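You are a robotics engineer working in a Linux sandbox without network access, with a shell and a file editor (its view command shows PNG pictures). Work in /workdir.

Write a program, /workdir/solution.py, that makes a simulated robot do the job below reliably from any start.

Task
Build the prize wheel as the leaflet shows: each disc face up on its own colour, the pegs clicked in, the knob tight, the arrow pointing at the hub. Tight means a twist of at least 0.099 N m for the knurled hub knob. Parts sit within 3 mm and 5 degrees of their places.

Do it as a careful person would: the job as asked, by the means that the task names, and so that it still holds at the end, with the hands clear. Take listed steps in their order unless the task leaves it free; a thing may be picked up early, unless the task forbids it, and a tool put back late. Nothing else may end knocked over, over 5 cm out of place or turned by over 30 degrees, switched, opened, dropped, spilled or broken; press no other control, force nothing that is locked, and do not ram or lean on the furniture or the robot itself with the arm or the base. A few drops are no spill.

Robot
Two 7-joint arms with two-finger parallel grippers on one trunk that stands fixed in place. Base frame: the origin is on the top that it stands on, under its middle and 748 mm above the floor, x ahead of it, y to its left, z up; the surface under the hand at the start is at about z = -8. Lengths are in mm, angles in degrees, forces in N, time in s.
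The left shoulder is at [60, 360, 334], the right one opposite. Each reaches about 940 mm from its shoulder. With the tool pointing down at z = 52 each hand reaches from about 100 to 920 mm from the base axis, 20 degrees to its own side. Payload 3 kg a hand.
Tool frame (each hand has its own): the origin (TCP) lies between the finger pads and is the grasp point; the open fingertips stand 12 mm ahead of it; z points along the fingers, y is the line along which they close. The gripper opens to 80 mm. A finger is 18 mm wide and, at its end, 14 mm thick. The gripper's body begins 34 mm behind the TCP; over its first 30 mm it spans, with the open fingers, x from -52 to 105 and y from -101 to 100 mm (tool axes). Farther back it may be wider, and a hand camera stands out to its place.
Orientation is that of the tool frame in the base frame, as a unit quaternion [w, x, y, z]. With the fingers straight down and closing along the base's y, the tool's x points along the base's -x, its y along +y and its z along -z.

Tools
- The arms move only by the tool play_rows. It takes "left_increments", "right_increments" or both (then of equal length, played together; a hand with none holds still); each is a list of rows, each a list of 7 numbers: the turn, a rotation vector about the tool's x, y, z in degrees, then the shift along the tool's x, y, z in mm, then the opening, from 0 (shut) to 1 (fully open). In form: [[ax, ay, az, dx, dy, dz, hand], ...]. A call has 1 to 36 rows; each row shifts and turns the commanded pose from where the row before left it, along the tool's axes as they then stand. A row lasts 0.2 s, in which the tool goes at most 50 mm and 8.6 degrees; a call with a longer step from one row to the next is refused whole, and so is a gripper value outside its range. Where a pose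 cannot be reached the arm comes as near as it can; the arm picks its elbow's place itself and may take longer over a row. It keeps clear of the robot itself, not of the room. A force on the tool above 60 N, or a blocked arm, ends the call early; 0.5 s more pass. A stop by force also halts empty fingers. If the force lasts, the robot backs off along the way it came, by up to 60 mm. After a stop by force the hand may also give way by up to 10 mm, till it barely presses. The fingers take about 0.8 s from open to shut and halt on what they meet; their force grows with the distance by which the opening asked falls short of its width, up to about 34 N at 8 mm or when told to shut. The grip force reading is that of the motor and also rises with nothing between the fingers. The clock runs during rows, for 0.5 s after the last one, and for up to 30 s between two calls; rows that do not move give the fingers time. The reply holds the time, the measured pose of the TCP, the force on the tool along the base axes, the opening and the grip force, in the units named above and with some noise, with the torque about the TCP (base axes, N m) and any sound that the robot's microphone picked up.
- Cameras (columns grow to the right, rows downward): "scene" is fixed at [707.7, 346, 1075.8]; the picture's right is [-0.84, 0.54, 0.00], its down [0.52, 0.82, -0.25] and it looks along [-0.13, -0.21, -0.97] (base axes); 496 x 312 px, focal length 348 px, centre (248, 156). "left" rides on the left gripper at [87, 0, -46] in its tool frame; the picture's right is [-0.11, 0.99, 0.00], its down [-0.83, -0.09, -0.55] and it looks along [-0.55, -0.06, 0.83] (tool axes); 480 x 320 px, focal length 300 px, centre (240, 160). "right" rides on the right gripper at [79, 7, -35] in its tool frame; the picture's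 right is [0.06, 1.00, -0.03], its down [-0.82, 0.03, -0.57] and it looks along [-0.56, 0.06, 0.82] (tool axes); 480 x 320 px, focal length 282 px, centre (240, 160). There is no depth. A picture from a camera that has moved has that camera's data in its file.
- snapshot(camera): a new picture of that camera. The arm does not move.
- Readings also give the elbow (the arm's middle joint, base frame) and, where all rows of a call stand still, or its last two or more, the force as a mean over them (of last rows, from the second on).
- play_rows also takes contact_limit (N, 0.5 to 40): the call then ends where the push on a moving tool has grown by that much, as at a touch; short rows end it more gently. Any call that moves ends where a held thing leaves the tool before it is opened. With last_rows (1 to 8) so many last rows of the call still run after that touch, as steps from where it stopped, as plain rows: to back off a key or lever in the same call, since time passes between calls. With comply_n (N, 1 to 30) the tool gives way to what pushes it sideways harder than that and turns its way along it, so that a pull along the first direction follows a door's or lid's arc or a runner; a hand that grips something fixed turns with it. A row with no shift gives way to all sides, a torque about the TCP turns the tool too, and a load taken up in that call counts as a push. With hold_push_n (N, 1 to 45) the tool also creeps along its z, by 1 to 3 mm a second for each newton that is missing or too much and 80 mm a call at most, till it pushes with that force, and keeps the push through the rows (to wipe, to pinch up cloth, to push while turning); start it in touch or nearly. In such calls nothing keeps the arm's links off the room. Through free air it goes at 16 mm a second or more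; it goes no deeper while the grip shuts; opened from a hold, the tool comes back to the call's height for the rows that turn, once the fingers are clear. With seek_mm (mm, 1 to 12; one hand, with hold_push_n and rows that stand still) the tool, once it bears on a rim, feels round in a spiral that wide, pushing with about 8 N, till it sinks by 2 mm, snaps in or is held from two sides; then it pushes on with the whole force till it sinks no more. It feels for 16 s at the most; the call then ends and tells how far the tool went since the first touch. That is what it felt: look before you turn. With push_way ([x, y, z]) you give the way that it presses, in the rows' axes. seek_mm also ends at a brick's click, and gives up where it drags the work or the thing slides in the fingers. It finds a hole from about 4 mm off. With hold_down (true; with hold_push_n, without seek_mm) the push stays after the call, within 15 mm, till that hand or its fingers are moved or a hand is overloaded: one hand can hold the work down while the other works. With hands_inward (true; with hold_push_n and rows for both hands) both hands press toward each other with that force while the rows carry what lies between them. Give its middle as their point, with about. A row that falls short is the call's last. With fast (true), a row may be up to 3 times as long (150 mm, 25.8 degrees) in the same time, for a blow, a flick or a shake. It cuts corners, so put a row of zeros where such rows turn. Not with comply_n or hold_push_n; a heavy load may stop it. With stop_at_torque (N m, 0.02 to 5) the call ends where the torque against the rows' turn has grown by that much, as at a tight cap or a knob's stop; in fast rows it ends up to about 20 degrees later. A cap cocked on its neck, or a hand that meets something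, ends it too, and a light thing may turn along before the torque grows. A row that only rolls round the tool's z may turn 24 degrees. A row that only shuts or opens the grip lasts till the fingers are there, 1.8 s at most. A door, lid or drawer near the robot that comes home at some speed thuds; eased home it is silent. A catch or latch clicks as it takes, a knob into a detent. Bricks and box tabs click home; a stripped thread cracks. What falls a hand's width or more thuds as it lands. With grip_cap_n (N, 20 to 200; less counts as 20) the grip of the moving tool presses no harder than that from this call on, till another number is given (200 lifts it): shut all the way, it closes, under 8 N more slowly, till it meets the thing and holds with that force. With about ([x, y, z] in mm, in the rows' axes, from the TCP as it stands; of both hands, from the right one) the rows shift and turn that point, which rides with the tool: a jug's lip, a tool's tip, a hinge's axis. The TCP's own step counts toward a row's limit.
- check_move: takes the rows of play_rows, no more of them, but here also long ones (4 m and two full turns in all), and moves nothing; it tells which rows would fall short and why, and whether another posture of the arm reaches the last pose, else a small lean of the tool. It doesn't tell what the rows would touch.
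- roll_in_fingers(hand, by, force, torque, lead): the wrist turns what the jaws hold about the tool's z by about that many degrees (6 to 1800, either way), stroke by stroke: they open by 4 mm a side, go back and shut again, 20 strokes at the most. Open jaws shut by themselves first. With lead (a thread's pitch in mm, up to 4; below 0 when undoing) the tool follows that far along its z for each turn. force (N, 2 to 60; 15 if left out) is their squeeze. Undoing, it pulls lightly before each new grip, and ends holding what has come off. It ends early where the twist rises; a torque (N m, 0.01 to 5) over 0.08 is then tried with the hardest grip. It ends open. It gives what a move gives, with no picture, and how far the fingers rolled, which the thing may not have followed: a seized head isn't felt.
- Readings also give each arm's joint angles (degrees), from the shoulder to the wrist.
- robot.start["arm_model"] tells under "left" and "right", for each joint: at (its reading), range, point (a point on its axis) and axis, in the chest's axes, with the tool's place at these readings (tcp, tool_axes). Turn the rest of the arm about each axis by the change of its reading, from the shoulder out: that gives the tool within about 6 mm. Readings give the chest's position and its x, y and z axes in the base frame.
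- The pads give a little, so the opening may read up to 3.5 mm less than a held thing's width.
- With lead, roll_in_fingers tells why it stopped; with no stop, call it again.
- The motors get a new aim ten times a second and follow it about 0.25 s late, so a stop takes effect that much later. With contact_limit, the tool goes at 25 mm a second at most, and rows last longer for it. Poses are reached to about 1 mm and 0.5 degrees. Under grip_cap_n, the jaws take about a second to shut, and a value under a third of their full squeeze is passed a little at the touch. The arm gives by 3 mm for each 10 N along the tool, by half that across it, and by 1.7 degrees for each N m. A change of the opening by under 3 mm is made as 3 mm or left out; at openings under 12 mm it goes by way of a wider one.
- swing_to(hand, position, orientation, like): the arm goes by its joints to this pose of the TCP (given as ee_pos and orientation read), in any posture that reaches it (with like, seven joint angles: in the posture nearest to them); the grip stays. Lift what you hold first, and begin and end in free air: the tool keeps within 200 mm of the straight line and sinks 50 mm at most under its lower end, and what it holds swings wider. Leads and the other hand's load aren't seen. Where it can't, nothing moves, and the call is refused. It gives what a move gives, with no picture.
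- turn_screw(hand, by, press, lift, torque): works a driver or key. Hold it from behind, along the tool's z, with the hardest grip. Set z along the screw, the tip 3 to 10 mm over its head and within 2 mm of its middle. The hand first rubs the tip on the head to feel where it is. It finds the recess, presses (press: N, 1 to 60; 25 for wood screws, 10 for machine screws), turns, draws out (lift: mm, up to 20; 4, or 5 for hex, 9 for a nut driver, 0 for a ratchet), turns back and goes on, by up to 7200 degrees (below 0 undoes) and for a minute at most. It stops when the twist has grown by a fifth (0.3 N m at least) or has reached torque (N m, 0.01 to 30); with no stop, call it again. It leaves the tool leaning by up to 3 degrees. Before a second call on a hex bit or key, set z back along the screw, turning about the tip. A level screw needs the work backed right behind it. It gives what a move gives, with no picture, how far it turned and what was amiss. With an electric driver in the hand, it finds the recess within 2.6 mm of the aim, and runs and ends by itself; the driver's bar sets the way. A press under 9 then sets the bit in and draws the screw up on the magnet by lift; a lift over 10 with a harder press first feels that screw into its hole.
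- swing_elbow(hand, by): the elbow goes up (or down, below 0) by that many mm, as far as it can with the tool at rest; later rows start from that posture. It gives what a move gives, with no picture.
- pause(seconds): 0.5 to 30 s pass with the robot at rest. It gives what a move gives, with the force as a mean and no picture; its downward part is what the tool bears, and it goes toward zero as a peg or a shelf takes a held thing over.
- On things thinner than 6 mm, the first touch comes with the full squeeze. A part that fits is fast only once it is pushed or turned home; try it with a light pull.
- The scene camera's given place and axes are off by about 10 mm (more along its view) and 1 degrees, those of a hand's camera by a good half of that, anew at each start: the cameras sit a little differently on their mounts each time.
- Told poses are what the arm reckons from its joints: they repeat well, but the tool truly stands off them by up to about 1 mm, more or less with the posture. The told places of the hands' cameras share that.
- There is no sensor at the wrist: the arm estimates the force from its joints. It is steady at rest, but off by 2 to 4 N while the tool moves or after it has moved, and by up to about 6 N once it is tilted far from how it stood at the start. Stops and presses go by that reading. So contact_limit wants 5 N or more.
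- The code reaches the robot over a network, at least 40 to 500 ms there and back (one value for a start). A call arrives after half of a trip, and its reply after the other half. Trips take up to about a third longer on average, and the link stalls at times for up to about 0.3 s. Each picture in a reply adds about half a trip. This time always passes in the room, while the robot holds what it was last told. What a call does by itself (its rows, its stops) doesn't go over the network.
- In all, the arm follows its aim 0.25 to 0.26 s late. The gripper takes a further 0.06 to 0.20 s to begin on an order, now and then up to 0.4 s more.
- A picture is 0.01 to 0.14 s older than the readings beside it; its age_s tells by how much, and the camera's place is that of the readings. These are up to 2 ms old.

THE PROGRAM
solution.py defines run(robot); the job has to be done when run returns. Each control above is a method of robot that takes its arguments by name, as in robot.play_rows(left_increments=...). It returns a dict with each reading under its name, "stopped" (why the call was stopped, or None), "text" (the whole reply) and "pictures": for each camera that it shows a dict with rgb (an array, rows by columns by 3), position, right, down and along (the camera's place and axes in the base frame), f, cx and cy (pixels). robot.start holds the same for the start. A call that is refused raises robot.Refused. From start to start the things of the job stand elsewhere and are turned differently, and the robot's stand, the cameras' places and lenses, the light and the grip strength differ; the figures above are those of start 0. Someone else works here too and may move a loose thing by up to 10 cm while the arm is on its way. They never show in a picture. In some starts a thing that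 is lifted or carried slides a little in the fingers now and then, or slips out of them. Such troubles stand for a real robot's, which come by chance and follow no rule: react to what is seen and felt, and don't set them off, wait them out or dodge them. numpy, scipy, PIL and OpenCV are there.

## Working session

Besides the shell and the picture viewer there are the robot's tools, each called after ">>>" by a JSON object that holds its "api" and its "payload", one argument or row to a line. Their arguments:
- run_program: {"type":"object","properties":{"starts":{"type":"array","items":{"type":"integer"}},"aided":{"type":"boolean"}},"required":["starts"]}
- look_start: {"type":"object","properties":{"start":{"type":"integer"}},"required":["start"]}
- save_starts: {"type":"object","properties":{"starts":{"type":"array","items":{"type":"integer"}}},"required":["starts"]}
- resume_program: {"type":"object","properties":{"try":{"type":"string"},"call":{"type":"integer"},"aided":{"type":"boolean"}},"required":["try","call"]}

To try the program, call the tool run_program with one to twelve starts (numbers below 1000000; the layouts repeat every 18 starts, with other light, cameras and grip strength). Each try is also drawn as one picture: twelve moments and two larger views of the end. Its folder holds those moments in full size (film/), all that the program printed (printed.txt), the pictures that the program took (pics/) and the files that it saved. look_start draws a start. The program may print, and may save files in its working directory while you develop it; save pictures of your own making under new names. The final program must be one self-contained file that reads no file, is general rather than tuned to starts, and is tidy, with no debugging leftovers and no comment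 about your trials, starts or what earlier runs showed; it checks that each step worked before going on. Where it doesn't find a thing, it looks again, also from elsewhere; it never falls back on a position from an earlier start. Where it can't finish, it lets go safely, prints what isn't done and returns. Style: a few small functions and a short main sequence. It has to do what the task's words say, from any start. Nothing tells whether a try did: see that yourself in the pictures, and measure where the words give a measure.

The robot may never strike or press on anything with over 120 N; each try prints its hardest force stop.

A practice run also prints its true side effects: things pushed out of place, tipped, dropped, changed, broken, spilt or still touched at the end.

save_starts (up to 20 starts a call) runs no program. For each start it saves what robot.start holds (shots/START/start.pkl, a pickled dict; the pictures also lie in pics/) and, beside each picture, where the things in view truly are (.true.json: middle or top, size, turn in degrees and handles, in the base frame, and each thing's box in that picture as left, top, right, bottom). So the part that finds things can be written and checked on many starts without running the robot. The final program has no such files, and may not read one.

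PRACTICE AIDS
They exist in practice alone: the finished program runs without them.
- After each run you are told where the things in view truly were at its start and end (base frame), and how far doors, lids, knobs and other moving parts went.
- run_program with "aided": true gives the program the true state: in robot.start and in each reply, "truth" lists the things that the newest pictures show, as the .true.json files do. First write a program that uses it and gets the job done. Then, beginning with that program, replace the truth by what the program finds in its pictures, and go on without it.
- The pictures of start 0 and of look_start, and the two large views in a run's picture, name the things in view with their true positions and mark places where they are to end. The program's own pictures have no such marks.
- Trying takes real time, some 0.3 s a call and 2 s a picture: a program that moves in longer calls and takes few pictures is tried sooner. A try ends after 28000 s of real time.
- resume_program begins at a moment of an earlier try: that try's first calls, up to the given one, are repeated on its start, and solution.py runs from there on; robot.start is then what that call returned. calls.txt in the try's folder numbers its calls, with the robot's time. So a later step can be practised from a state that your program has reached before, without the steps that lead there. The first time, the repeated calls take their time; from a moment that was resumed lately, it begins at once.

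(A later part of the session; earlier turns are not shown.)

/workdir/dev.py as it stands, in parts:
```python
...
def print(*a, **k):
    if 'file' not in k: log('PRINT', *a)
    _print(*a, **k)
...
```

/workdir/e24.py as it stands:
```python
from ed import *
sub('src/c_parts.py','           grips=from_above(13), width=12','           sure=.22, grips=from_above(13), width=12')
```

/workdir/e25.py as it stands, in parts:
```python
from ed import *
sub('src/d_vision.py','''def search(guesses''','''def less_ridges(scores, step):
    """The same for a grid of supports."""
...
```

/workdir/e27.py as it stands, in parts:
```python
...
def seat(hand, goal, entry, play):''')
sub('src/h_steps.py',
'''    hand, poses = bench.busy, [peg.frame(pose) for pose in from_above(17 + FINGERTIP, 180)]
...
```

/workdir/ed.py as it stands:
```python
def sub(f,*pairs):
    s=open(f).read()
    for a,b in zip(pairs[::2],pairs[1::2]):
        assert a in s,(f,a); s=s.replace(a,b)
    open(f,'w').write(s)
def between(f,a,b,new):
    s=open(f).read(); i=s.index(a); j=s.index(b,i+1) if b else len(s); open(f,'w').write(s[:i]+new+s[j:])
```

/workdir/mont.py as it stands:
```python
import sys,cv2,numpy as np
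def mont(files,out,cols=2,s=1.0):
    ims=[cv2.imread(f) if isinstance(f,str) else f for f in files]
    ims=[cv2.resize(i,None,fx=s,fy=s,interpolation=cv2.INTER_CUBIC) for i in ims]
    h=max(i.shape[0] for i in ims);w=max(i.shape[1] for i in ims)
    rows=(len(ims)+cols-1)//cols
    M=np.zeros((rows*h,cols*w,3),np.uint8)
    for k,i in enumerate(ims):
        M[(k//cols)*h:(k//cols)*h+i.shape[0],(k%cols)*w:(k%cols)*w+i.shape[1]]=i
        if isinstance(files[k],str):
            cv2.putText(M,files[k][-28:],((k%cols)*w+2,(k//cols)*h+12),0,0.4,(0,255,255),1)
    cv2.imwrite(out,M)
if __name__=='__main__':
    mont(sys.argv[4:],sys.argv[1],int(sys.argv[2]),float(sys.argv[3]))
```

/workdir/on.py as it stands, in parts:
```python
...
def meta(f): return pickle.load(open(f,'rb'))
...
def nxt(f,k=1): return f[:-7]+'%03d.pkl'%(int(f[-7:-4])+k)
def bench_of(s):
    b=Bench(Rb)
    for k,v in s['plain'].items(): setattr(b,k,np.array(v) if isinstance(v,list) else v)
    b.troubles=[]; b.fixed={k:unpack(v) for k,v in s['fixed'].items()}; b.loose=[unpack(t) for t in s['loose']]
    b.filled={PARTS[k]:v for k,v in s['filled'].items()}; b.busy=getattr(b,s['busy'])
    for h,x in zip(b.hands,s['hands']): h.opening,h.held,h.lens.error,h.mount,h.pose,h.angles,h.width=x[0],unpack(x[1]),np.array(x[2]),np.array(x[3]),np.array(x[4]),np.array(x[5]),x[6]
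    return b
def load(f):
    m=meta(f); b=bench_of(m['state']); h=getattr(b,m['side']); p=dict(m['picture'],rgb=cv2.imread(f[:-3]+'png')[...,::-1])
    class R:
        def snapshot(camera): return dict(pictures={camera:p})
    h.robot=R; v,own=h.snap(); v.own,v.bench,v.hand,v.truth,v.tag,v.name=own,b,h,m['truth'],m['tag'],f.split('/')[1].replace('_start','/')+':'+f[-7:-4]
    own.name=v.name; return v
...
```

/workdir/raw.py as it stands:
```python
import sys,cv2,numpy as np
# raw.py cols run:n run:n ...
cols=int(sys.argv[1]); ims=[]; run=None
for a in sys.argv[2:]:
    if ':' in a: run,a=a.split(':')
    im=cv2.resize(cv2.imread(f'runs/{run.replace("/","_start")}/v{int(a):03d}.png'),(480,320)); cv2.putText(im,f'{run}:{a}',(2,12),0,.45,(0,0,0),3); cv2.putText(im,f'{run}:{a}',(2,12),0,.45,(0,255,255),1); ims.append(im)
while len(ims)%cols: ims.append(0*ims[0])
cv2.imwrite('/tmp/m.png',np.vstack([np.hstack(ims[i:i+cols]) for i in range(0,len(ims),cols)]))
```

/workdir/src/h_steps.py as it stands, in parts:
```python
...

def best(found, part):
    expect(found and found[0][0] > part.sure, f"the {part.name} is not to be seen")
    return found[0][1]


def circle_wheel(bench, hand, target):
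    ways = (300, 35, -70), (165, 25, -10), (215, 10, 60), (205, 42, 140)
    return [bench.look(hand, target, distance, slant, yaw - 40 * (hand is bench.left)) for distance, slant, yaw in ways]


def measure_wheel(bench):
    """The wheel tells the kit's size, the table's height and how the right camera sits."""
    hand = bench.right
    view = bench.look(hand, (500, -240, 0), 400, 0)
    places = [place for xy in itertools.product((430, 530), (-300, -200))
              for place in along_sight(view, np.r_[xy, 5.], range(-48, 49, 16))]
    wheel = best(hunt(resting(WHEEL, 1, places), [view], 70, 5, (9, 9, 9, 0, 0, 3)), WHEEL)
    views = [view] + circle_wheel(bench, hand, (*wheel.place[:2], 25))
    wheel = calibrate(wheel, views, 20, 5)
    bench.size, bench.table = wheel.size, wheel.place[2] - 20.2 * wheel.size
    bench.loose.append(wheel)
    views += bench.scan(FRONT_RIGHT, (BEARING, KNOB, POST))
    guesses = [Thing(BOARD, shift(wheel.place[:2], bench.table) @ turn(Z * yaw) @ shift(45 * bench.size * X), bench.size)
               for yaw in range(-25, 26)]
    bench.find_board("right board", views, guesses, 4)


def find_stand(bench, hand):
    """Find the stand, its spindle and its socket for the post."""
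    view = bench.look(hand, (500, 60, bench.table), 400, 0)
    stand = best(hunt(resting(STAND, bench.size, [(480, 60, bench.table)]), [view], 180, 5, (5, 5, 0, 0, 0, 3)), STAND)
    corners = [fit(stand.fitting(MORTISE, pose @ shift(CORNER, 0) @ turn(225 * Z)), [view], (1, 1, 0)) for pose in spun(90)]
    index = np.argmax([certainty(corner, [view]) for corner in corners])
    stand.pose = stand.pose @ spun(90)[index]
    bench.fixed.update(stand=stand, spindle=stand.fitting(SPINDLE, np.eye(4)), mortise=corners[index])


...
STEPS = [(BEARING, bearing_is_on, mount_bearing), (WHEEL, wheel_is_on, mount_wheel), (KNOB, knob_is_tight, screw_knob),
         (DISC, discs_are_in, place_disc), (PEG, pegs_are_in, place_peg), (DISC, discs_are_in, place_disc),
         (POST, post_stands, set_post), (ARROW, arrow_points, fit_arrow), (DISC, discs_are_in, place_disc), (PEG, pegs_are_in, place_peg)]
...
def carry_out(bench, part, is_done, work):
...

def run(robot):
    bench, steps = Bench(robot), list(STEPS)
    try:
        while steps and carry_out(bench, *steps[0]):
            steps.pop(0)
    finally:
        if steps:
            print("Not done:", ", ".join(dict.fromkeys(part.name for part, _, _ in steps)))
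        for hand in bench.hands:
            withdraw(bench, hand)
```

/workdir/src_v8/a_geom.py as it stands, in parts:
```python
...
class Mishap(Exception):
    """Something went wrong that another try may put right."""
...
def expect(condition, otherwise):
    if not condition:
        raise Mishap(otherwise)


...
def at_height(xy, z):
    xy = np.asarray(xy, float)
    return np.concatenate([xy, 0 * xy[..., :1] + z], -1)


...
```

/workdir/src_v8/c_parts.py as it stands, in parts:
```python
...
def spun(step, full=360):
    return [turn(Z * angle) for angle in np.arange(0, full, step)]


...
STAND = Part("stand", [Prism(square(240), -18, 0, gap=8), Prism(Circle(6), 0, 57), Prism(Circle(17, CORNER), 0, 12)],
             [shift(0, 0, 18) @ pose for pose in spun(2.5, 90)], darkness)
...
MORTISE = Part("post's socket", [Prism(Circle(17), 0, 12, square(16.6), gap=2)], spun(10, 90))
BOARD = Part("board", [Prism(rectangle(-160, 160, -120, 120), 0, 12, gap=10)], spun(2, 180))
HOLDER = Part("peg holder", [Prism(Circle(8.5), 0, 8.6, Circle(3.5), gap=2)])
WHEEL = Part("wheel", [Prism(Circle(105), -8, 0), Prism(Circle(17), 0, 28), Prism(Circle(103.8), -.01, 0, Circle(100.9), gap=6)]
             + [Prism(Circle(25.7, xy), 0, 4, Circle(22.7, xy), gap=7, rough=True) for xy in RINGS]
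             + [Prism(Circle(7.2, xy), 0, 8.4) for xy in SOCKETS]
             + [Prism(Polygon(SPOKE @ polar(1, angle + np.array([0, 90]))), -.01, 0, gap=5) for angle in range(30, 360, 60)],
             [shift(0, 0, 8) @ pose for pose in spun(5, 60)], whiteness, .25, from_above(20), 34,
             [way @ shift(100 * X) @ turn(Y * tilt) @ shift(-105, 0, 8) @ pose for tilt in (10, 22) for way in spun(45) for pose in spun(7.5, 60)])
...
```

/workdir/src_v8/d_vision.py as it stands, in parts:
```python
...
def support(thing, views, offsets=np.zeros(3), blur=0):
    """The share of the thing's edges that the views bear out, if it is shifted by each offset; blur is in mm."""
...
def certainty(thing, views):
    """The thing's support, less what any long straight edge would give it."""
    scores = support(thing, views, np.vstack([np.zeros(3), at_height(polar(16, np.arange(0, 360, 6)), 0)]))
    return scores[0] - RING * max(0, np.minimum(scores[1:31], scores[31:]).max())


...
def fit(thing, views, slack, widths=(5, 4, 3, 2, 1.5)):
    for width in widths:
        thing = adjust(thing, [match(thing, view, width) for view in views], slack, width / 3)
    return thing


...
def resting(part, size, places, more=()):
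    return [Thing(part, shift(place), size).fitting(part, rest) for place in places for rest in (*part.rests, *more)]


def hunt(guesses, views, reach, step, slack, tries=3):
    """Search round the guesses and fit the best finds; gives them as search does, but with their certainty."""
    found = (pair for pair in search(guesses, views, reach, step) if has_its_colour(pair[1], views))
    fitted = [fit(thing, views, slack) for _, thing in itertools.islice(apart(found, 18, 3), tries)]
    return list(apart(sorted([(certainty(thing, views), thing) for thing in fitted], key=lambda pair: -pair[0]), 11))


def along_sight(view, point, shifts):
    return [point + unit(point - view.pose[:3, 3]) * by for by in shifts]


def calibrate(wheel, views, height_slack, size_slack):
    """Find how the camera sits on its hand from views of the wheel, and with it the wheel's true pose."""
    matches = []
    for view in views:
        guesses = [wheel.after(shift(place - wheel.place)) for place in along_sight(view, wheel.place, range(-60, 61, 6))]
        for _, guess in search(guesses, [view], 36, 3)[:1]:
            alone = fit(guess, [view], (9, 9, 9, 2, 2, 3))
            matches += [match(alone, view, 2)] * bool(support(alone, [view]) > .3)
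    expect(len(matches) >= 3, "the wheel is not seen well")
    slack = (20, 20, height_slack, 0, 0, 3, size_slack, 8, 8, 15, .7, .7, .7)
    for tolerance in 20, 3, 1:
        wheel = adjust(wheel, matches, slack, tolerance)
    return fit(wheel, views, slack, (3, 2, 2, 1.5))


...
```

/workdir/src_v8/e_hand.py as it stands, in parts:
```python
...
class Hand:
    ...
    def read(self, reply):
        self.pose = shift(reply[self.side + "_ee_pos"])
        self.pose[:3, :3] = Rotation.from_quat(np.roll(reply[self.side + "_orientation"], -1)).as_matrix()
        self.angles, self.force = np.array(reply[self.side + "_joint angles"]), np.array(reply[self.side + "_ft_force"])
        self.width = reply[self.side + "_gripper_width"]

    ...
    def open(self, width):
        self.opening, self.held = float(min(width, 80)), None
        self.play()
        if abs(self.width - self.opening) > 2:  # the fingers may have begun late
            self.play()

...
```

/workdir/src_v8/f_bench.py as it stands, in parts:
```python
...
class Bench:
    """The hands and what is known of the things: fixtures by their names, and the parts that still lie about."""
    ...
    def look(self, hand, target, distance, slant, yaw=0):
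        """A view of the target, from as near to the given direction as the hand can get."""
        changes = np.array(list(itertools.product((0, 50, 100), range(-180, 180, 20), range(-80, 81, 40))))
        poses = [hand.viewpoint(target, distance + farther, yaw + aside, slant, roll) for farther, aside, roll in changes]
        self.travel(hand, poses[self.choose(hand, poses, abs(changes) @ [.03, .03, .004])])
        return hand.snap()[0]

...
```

```bash
cd /workdir && cat on.py && cat > e28.py <<'EOF'
from ed import *
between('src/h_steps.py','def best(found, part):','def circle_wheel(','''def find_large(bench, hand, part, xy, height_slack):
    """Look for a large part from high above the spot, then from round it; gives the thing and the view."""
    for offset in (0, 0), (60, 140), (60, -140):
        target = at_height(np.add(xy, offset), bench.table)
        view = bench.look(hand, target, 400, 0)
        guesses = resting(part, bench.size, along_sight(view, target, range(-height_slack, height_slack + 1, 16)))
        for score, thing in hunt(guesses, [view], 180, 5, (7, 7, height_slack / 5, 0, 0, 3))[:1]:
            if score > part.sure:
                return thing, view
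    raise Mishap(f"the {part.name} is not to be seen")


''')
sub('src/h_steps.py','''    view = bench.look(hand, (500, -240, 0), 400, 0)
    places = [place for xy in itertools.product((430, 530), (-300, -200))
              for place in along_sight(view, np.r_[xy, 5.], range(-48, 49, 16))]
    wheel = best(hunt(resting(WHEEL, 1, places), [view], 70, 5, (9, 9, 9, 0, 0, 3)), WHEEL)
''','''    wheel, view = find_large(bench, hand, WHEEL, (500, -240), 48)
''','''    view = bench.look(hand, (500, 60, bench.table), 400, 0)
    stand = best(hunt(resting(STAND, bench.size, [(480, 60, bench.table)]), [view], 180, 5, (5, 5, 0, 0, 0, 3)), STAND)
''','''    stand, view = find_large(bench, hand, STAND, (500, 60), 0)
''')
between('src/h_steps.py','def run(robot):','        for hand in bench.hands:\n            withdraw','''def run(robot):
    bench, done = Bench(robot), {part: False for part, _, _ in STEPS}
    try:
        for part, is_done, work in STEPS:
            done[part] = carry_out(bench, part, is_done, work)
            if not done[part]:
                break
    finally:
        if not all(done.values()):
            print("Not done:", ", ".join(part.name for part in done if not done[part]))
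''')
sub('src/c_parts.py',', gap=10)], spun(2, 180))',', gap=10)])')
EOF
cat ed.py; ./py e28.py; tail -n 18 src/h_steps.py; sed -n 1,30p src/h_steps.py
```

```text
# harness for views saved by dev.py
import glob,pickle,time,sys,os
os.environ['OMP_NUM_THREADS']='1'; os.environ['OPENBLAS_NUM_THREADS']='1'
for f in sorted(glob.glob('src/*.py')): exec(compile(open(f).read(),f,'exec'))
from mont import mont
np.set_printoptions(suppress=True,precision=2,linewidth=200)
PARTS={p.name:p for p in list(globals().values()) if isinstance(p,Part)}
def unpack(t): return t and Thing(PARTS[t[0]],np.array(t[1]),t[2],tuple(unpack(x) for x in t[3]),t[4],t[5])
START=pickle.load(open(sorted(glob.glob('shots/*/start.pkl'))[0],'rb'))
class Rb: start=START
def meta(f): return pickle.load(open(f,'rb'))
def shots(pattern,tag=''): return [f for f in sorted(glob.glob(f'runs/{pattern}/v*.pkl')) if tag in meta(f)['tag']]
def nxt(f,k=1): return f[:-7]+'%03d.pkl'%(int(f[-7:-4])+k)
def bench_of(s):
    b=Bench(Rb)
    for k,v in s['plain'].items(): setattr(b,k,np.array(v) if isinstance(v,list) else v)
    b.troubles=[]; b.fixed={k:unpack(v) for k,v in s['fixed'].items()}; b.loose=[unpack(t) for t in s['loose']]
    b.filled={PARTS[k]:v for k,v in s['filled'].items()}; b.busy=getattr(b,s['busy'])
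    for h,x in zip(b.hands,s['hands']): h.opening,h.held,h.lens.error,h.mount,h.pose,h.angles,h.width=x[0],unpack(x[1]),np.array(x[2]),np.array(x[3]),np.array(x[4]),np.array(x[5]),x[6]
    return b
def load(f):
    m=meta(f); b=bench_of(m['state']); h=getattr(b,m['side']); p=dict(m['picture'],rgb=cv2.imread(f[:-3]+'png')[...,::-1])
    class R:
        def snapshot(camera): return dict(pictures={camera:p})
    h.robot=R; v,own=h.snap(); v.own,v.bench,v.hand,v.truth,v.tag,v.name=own,b,h,m['truth'],m['tag'],f.split('/')[1].replace('_start','/')+':'+f[-7:-4]
    own.name=v.name; return v
def true(v,name,near=None):
    T=[t for t in v.truth if name in t['name']]
    return T if near is None else min(T,key=lambda t:np.linalg.norm(near-t['centre']),default=None)
def draw(things,v,size=320,whole=False,label='',margin=1.4):
    uv=np.vstack([v.outline(t)[1] for t in things]+[np.zeros((0,2))]); W=H=size
    if whole or not len(uv): sc=size/320; c=v.intrinsics[:2,2]; W=size*3//2
    else: c=(uv.min(0)+uv.max(0))/2; sc=size/(np.ptp(uv,axis=0).max()*margin)
    o=np.array([W,H])/2
    im=cv2.convertScaleAbs(cv2.warpAffine((v.rgb*(.8+.2*v.free[...,None]))[...,::-1].copy(),np.c_[np.eye(2)*sc,o-sc*c],(W,H),flags=cv2.INTER_CUBIC),alpha=1.15)
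    for p in np.clip((uv-c)*sc+o,-99,9999): cv2.circle(im,(int(p[0]*16),int(p[1]*16)),12,(255,255,0),-1,cv2.LINE_AA,4)
    for i,l in enumerate((v.name+' '+label).split('\n')):
        cv2.putText(im,l,(2,12+13*i),0,.42,(0,0,0),3,cv2.LINE_AA); cv2.putText(im,l,(2,12+13*i),0,.42,(0,255,255),1,cv2.LINE_AA)
    return im
TABLE=[-8.0,-6.3,-6.2,-3.9,-6.0,-9.2,-2.5,-.7,-5,-7.4,-7.8,-8.1,-3.8,-8.6,-.1,-2.3,-5.8,-.1]
def layout(f): return int(f.split('_start')[1].split('/')[0])%18
def starts():
    import json; out={}
    for f in sorted(glob.glob('shots/*/**/*.true.json',recursive=True),key=lambda f:int(f.split('/')[1])):
        T=json.load(open(f)); T=[v for v in T.values() if isinstance(v,list) and v and isinstance(v[0],dict)]
        d=out.setdefault(int(f.split('/')[1]),{})
        for t in (T[0] if T else []): d[(t['name'],tuple(t.get('centre',())))]=t
    return {k:list(v.values()) for k,v in out.items()}
def sub(f,*pairs):
    s=open(f).read()
    for a,b in zip(pairs[::2],pairs[1::2]):
        assert a in s,(f,a); s=s.replace(a,b)
    open(f,'w').write(s)
def between(f,a,b,new):
    s=open(f).read(); i=s.index(a); j=s.index(b,i+1) if b else len(s); open(f,'w').write(s[:i]+new+s[j:])
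    with contextlib.suppress(Mishap):
        if hand.held:
            lay_down(bench, hand)
        bench.park(hand)


def run(robot):
    bench, done = Bench(robot), {part: False for part, _, _ in STEPS}
    try:
        for part, is_done, work in STEPS:
            done[part] = carry_out(bench, part, is_done, work)
            if not done[part]:
                break
    finally:
        if not all(done.values()):
            print("Not done:", ", ".join(part.name for part in done if not done[part]))
        for hand in bench.hands:
            withdraw(bench, hand)


# ---------------------------------------------------------------- getting to know the bench

def find_large(bench, hand, part, xy, height_slack):
    """Look for a large part from high above the spot, then from round it; gives the thing and the view."""
    for offset in (0, 0), (60, 140), (60, -140):
        target = at_height(np.add(xy, offset), bench.table)
        view = bench.look(hand, target, 400, 0)
        guesses = resting(part, bench.size, along_sight(view, target, range(-height_slack, height_slack + 1, 16)))
        for score, thing in hunt(guesses, [view], 180, 5, (7, 7, height_slack / 5, 0, 0, 3))[:1]:
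            if score > part.sure:
                return thing, view
    raise Mishap(f"the {part.name} is not to be seen")


def circle_wheel(bench, hand, target):
    ways = (300, 35, -70), (165, 25, -10), (215, 10, 60), (205, 42, 140)
    return [bench.look(hand, target, distance, slant, yaw - 40 * (hand is bench.left)) for distance, slant, yaw in ways]


def measure_wheel(bench):
    """The wheel tells the kit's size, the table's height and how the right camera sits."""
    hand = bench.right
    wheel, view = find_large(bench, hand, WHEEL, (500, -240), 48)
    views = [view] + circle_wheel(bench, hand, (*wheel.place[:2], 25))
    wheel = calibrate(wheel, views, 20, 5)
    bench.size, bench.table = wheel.size, wheel.place[2] - 20.2 * wheel.size
    bench.loose.append(wheel)
    views += bench.scan(FRONT_RIGHT, (BEARING, KNOB, POST))
```

```bash
cd /workdir && cat > t80.py <<'EOF'
from on import *
runs=sorted(glob.glob('runs/03[4589]_*'))[int(sys.argv[1])::2]
for run in runs:
    fs=sorted(glob.glob(run+'/v0[01]*.pkl'))[:12]
    out=run[5:]
    for f in fs:
        tag=meta(f)['tag']
        if f==fs[0] or tag.endswith('find_stand.look'):
            v=load(f); b=v.bench; b.look=lambda *a: v; t0=time.time()
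            if f==fs[0]:
                new=find_large(b,b.right,WHEEL,(500,-240),48)[0]; t1=time.time()
                places=[p for xy in itertools.product((430,530),(-300,-200)) for p in along_sight(v,np.r_[xy,5.],range(-48,49,16))]
                old=hunt(resting(WHEEL,1,places),[v],70,5,(9,9,9,0,0,3))[0][1]
            else:
                new=find_large(b,b.right,STAND,(500,60),0)[0]; t1=time.time()
                old=hunt(resting(STAND,b.size,[(480,60,b.table)]),[v],180,5,(5,5,0,0,0,3))[0][1]
            out+=f' | {new.part.name} d {np.linalg.norm(new.place-old.place):.1f} c {certainty(new,[v]):.2f}/{certainty(old,[v]):.2f} t {t1-t0:.1f}/{time.time()-t1:.1f}'
    print(out,flush=True)
import resource; print(resource.getrusage(0).ru_maxrss//1000)
EOF
(timeout 560 ./py t80.py 0 > /tmp/a.txt 2>&1 & timeout 560 ./py t80.py 1 > /tmp/b.txt 2>&1; wait); cat /tmp/a.txt /tmp/b.txt
```

```text
034_start59 | wheel d 0.0 c 0.41/0.41 t 4.0/3.9 | stand d 0.0 c 0.41/0.41 t 0.6/0.5
034_start61 | wheel d 0.0 c 0.47/0.47 t 3.8/3.6 | stand d 0.0 c 0.42/0.42 t 0.5/0.5
034_start63 | wheel d 0.0 c 0.44/0.44 t 3.8/3.6 | stand d 0.0 c 0.40/0.40 t 0.6/0.5
034_start65 | wheel d 0.0 c 0.52/0.52 t 3.8/3.6 | stand d 0.0 c 0.47/0.47 t 0.5/0.5
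034_start67 | wheel d 0.0 c 0.47/0.47 t 3.7/3.6 | stand d 0.0 c 0.46/0.46 t 0.5/0.5
034_start69 | wheel d 0.0 c 0.46/0.46 t 3.6/3.6 | stand d 0.0 c 0.37/0.37 t 0.5/0.5
035_start71 | wheel d 0.0 c 0.49/0.49 t 3.5/3.5 | stand d 0.0 c 0.49/0.49 t 0.5/0.5
035_start73 | wheel d 0.0 c 0.46/0.46 t 3.6/3.8 | stand d 0.0 c 0.36/0.36 t 0.5/0.5
035_start75 | wheel d 0.0 c 0.45/0.45 t 3.7/3.9 | stand d 0.0 c 0.39/0.39 t 0.6/0.5
035_start77 | wheel d 0.0 c 0.36/0.36 t 3.9/3.9 | stand d 0.0 c 0.41/0.41 t 0.5/0.5
038_start79 | wheel d 0.0 c 0.45/0.45 t 4.0/3.9 | stand d 0.0 c 0.53/0.53 t 0.6/0.5
038_start81 | wheel d 0.0 c 0.47/0.47 t 3.8/3.8 | stand d 0.0 c 0.45/0.45 t 0.5/0.5
038_start83 | wheel d 0.0 c 0.45/0.45 t 3.7/3.7 | stand d 0.0 c 0.40/0.40 t 0.5/0.5
038_start85 | wheel d 0.0 c 0.43/0.43 t 4.0/3.9 | stand d 0.0 c 0.36/0.36 t 0.5/0.6
039_start87 | wheel d 0.0 c 0.51/0.51 t 4.5/4.3 | stand d 0.0 c 0.45/0.45 t 0.8/0.5
039_start89 | wheel d 0.0 c 0.44/0.44 t 3.8/4.3 | stand d 0.0 c 0.51/0.51 t 0.6/0.5
039_start91 | wheel d 0.0 c 0.49/0.49 t 4.1/4.1 | stand d 0.0 c 0.42/0.42 t 0.6/0.6
039_start93 | wheel d 0.0 c 0.48/0.48 t 4.0/4.3 | stand d 0.0 c 0.43/0.43 t 0.6/0.4
314
034_start60 | wheel d 0.0 c 0.44/0.44 t 4.0/4.0 | stand d 0.0 c 0.44/0.44 t 0.5/0.5
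034_start62 | wheel d 0.0 c 0.55/0.55 t 3.9/3.7 | stand d 0.0 c 0.43/0.43 t 0.5/0.5
034_start64 | wheel d 0.0 c 0.42/0.42 t 3.7/3.7 | stand d 0.0 c 0.40/0.40 t 0.6/0.5
034_start66 | wheel d 0.0 c 0.48/0.48 t 3.8/3.7 | stand d 0.0 c 0.44/0.44 t 0.5/0.5
034_start68 | wheel d 0.0 c 0.40/0.40 t 3.5/3.5 | stand d 0.0 c 0.42/0.42 t 0.5/0.5
034_start70 | wheel d 0.0 c 0.50/0.50 t 3.7/3.5 | stand d 0.0 c 0.41/0.41 t 0.5/0.5
035_start72 | wheel d 0.0 c 0.53/0.53 t 3.6/3.6 | stand d 0.0 c 0.46/0.46 t 0.6/0.5
035_start74 | wheel d 0.0 c 0.48/0.48 t 3.6/3.8 | stand d 0.0 c 0.48/0.48 t 0.5/0.5
035_start76 | wheel d 0.0 c 0.47/0.47 t 3.7/4.0 | stand d 0.0 c 0.42/0.42 t 0.6/0.5
035_start78 | wheel d 0.0 c 0.44/0.44 t 3.8/3.8 | stand d 0.0 c 0.46/0.46 t 0.5/0.5
038_start80 | wheel d 0.0 c 0.55/0.55 t 3.8/3.9 | stand d 0.0 c 0.39/0.39 t 0.6/0.5
038_start82 | wheel d 0.0 c 0.48/0.48 t 4.1/4.0 | stand d 0.0 c 0.40/0.40 t 0.5/0.5
038_start84 | wheel d 0.0 c 0.40/0.40 t 3.6/3.8 | stand d 0.0 c 0.42/0.42 t 0.5/0.5
038_start86 | wheel d 0.0 c 0.41/0.41 t 3.9/4.0 | stand d 0.0 c 0.46/0.46 t 0.5/0.5
039_start88 | wheel d 0.0 c 0.43/0.43 t 4.1/4.0 | stand d 0.0 c 0.42/0.42 t 0.6/0.6
039_start90 | wheel d 0.0 c 0.45/0.45 t 4.3/4.2 | stand d 0.0 c 0.35/0.35 t 0.7/0.5
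039_start92 | wheel d 0.0 c 0.47/0.47 t 3.7/4.2 | stand d 0.0 c 0.47/0.47 t 0.6/0.6
039_start94 | wheel d 0.0 c 0.50/0.50 t 4.0/4.0 | stand d 0.0 c 0.43/0.43 t 0.5/0.6
314
```

```bash
cd /workdir; cat > t81.py <<'EOF'
from on import *
runs=sorted(glob.glob('runs/03[24589]_*'))[int(sys.argv[1])::2]
for run in runs:
    fs=[f for f in sorted(glob.glob(run+'/v0[0-6]*.pkl')) if 'circle_wheel' in meta(f)['tag']]
    out=run[5:]
    for k in range(0,len(fs),4):
        after=bench_of(meta(nxt(fs[k+3]))['state']); side=meta(fs[k])['side']
        w=after.fixed.get('wheel') or after.loose[0]
        vs=[load(f) for f in [nxt(fs[k],-1)]*(side=='right')+fs[k:k+4]]
        for v in vs: v.lens=getattr(after,side).lens
        out+=' | '+' '.join(f'{support(w,[v]):.2f}'[1:] for v in vs)
    print(out,flush=True)
EOF
(timeout 560 ./py t81.py 0 > /tmp/a.txt 2>&1 & timeout 560 ./py t81.py 1 > /tmp/b.txt 2>&1; wait); cat /tmp/a.txt /tmp/b.txt | awk '{m=1; for(i=2;i<=NF;i++) if($i!="|" && $i+0<m) m=$i+0; print m, $0}' | sort -n | head -8
```

```text
0.2 038_start79 | .46 .20 .67 .58 .54 | .58 .70 .69 .39
0.39 035_start77 | .39 .46 .65 .63 .57 | .51 .69 .68 .54
0.43 034_start68 | .43 .50 .70 .67 .56 | .55 .68 .67 .56
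0.43 038_start84 | .43 .47 .68 .65 .56 | .53 .69 .68 .56
0.44 032_start42 | .44 .50 .68 .66 .58 | .52 .70 .64 .48
0.44 034_start59 | .44 .50 .68 .66 .57 | .58 .72 .70 .58
0.45 032_start48 | .45 .49 .71 .69 .59 | .54 .71 .71 .58
0.45 038_start86 | .45 .51 .71 .67 .58 | .56 .71 .71 .59
```

```bash
cd /workdir && ./py raw.py 2 038/79:1 2 3 4 && head -22 runs/038_start79/log.txt | cut -c1-150
```

```text
   0    0.0 ===== bearing_is_on
   1    2.4    r travel.fly 9 [546.1, -246.4, 313.5] F [-1.3, -0.1, -0.2] w 79.9 q [ -2  99   1 101   8] 
   1    2.4 TRAVEL miss 0.9
   2    2.4 PIC 1 right bearing_is_on.measure_wheel.look
   3    9.1    r travel.fly 8 [451.9, -204.8, 223.0] F [-0.2, -0.6, -0.2] w 79.9 q [  1 129  -8  76  62] 
   3    9.1 TRAVEL miss 1.3
   4    9.1 PIC 2 right bearing_is_on.measure_wheel.circle_wheel.look
   5   11.4    r travel.fly 7 [468.3, -305.0, 115.5] F [-0.5, -2.0, -0.4] w 79.9 q [ -5 146  -4  39  18] 
   5   11.4 TRAVEL miss 0.7
   6   11.4 PIC 3 right bearing_is_on.measure_wheel.circle_wheel.look
   7   14.4    r travel.fly 10 [478.2, -279.1, 159.1] F [-0.9, -1.1, -0.4] w 79.9 q [  0 141 -27  53 -27] 
   7   14.4 TRAVEL miss 0.9
   8   14.4 PIC 4 right bearing_is_on.measure_wheel.circle_wheel.look
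   9   18.0    r travel.fly 13 [498.8, -319.9, 144.9] F [-1.4, -0.4, 0.7] w 79.9 q [  -1  148   18   31 -154] 
   9   18.0 TRAVEL miss 1.3
  10   18.0 PIC 5 right bearing_is_on.measure_wheel.circle_wheel.look
  11   23.4    r travel.fly 15 [660.0, -334.0, 188.4] F [-1.2, -0.3, -0.6] w 79.9 q [-20  83   6  90  -8] 
  11   23.4 TRAVEL miss 1.4
  12   23.4 PIC 6 right bearing_is_on.measure_wheel.scan.look
  13   25.8    r travel.fly 7 [640.5, -185.0, 189.9] F [-1.6, -0.9, -0.4] w 79.9 q [-16  80  10  93   4] 
  13   25.8 TRAVEL miss 0.9
  14   25.8 PIC 7 right bearing_is_on.measure_wheel.scan.look
```

View /tmp/m.png

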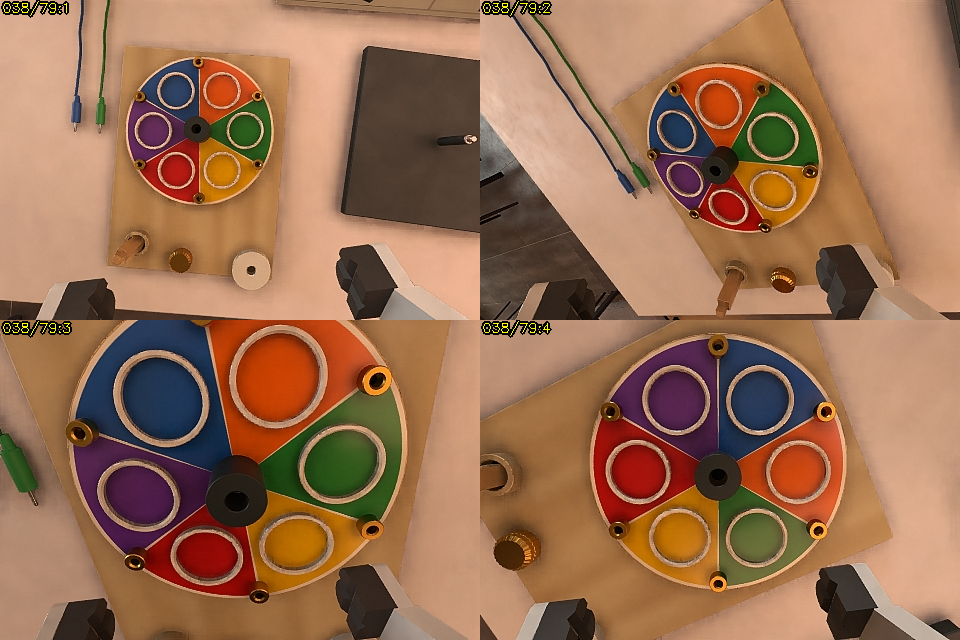

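```bash
cd /workdir && cat > e29.py <<'EOF'
from ed import *
sub('src/d_vision.py','''    expect(len(matches) >= 3, "the wheel is not seen well")
''','','''    return fit(wheel, views, slack, (3, 2, 2, 1.5))
''','''    wheel = fit(wheel, views, slack, (3, 2, 2, 1.5))
    if sum(support(wheel, [view]) > .35 for view in views) < 3:
        views[0].lens.error = np.eye(4)
        raise Mishap("the views of the wheel do not agree")
    return wheel
''')
EOF
./py e29.py; cat > unused.py <<'EOF'
import ast,re,glob,collections
src=''.join(open(f).read() for f in sorted(glob.glob('src/*.py'))); t=ast.parse(src)
loads=collections.Counter(); stores=set()
for n in ast.walk(t):
    if isinstance(n,ast.Name): (loads.update([n.id]) if isinstance(n.ctx,ast.Load) else stores.add(n.id))
    if isinstance(n,ast.Attribute): (loads.update([n.attr]) if isinstance(n.ctx,ast.Load) else stores.add(n.attr))
    if isinstance(n,(ast.FunctionDef,ast.ClassDef)): stores.add(n.name)
    if isinstance(n,ast.alias): stores.add(n.asname or n.name)
print('unused',[s for s in stores if not loads[s]])
for n in ast.walk(t):
    if isinstance(n,ast.FunctionDef):
        L={x.id for x in ast.walk(n) if isinstance(x,ast.Name) and isinstance(x.ctx,ast.Load)}
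        S={x.id for x in ast.walk(n) if isinstance(x,ast.Name) and isinstance(x.ctx,ast.Store)}|{a.arg for a in n.args.args}
        if S-L-{'_'}: print(n.name,S-L-{'_'})
        if n.end_lineno-n.lineno>20: print('long',n.name,n.end_lineno-n.lineno)
EOF
python3 unused.py; grep -nE '^.{126,}' src/*.py | cut -c5-260
```

```text
unused ['__post_init__', '_', '__init__']
long adjust 34
long take 21
long screw_knob 21
corners {'eye'}
fingers {'self'}
c_parts.py:39:    return [pose @ shift(0, 0, height + min(3, abs(lean) / 8)) @ turn(Y * lean) @ DOWN for pose in spun(step) for lean in leans]
c_parts.py:52:    a picture into one in which the part's outline shows: a single channel in which the part is the brighter side, or colours.
c_parts.py:160:WHEEL = Part("wheel", [Prism(Circle(105), -8, 0), Prism(Circle(17), 0, 28), Prism(Circle(103.8), -.01, 0, Circle(100.9), gap=6)]
c_parts.py:165:             [way @ shift(100 * X) @ turn(Y * tilt) @ shift(-105, 0, 8) @ pose for tilt in (10, 22) for way in spun(45) for pose in spun(7.5, 60)])
d_vision.py:223:    return np.vstack([sample(view.rgb, view.pixels(points))[sample(view.free, view.pixels(points))[:, 0] > .5] for view in views])
d_vision.py:285:    start = min((np.r_[polar(angle / 6, way), 0, 0, 0] for angle in range(0, 181, 20) for way in range(0, 360, 24)), key=misfit)
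d_vision.py:286:    best = minimize(misfit, start, method="Nelder-Mead", options=dict(initial_simplex=start + 1.5 * np.eye(6, 5), maxfev=200))
e_hand.py:122:        above = [raised(pose, max(0, height - pose[2, 3])) for pose, height in zip(path, ndimage.maximum_filter1d(heights, 3))]
f_bench.py:24:    return hand.joints.strain(angles) + max(0, 140 - np.linalg.norm(wrist - np.clip(wrist, (0, -200, 0), (170, 290, 260)))) / 5
f_bench.py:66:        return 2 * max(0, 2 - fingers.min()) + max(0, 6 - body.min()) + np.exp(-abs(fingers) / 5).mean() + np.exp(-abs(body) / 20).max()
f_bench.py:135:        """How the part may rest near this spot; only one that went missing may have fallen, or be on the stand or the wheel."""
f_bench.py:167:            if board.part is BOARD and np.linalg.norm(board.place[:2] - np.mean(spots, 0)) < 250 and support(board, views) < BOARD.sure:
f_bench.py:175:            for score, thing in hunt(guesses, views, 45, 4.5 if part in (WHEEL, ARROW) else 2.5, FREE if part is WHEEL else FLAT, 40):
f_bench.py:201:                 for _, level in hunt([thing for thing in guesses if abs(thing.tilt - tilt) < 45], views, 20, 2, FLAT, 6)[:1]]
f_bench.py:217:        """Look until so many of the part are known; gives one, seen closely, and those views. What fell on the wheel comes first."""
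f_bench.py:229:            guess = max(known, key=lambda thing: thing.score * (1 + (thing.place[2] > self.table + 33 and thing.score > 1.1 * part.sure))
g_skills.py:30:    askew = [(lying_grip(thing, 0, yaw) @ shift(aside * X), abs(polar(thing.size, yaw)) @ [12, 32] + 6, 3.2 + abs(aside) / 20)
g_skills.py:115:    resting_grip = shift(0, 0, hand.load()[0][:, 2].max()) @ DOWN if held.lying else inverse(held.frame(inverse(held.part.rests[0])))
g_skills.py:129:    offers = [shift(spot[0], spot[1] * sign, bench.table + spot[2] + more) @ turn(-tilt * sign * X) @ turn(-90 * sign * Z) @ DOWN
g_skills.py:153:    way = min((shift(xy, 0) for xy in polar(22, np.arange(0, 360, 15))), key=lambda way: bench.crowding(hand, way @ grip, opening))
g_skills.py:163:    movable += [other for base in bench.bases() for other in base.load if other.part is DISC and thing.place[2] > base.place[2]]
h_steps.py:100:    wheel.pose = wheel.pose @ spun(60)[np.argmin([np.nansum(abs(wrapped(np.roll(hues, -k) - bench.hues))) for k in range(6)])]
h_steps.py:101:    bench.filled[DISC] = [k for k in bench.filled[DISC] if hand.held or emblem(wheel.fitting(DISC, SEATS[DISC][k]), views) > EMBLEM]
h_steps.py:103:    wheel.load = wheel.fitting(KNOB, KNOB_SEAT), *(wheel.fitting(part, SEATS[part][k]) for part in SEATS for k in bench.filled[part])
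h_steps.py:154:    """A knob that already sits on the spindle is turned on from there; one that doesn't catch the thread is taken off again."""
h_steps.py:289:         (POST, post_stands, set_post), (ARROW, arrow_points, fit_arrow), (DISC, discs_are_in, place_disc), (PEG, pegs_are_in, place_peg)]
```

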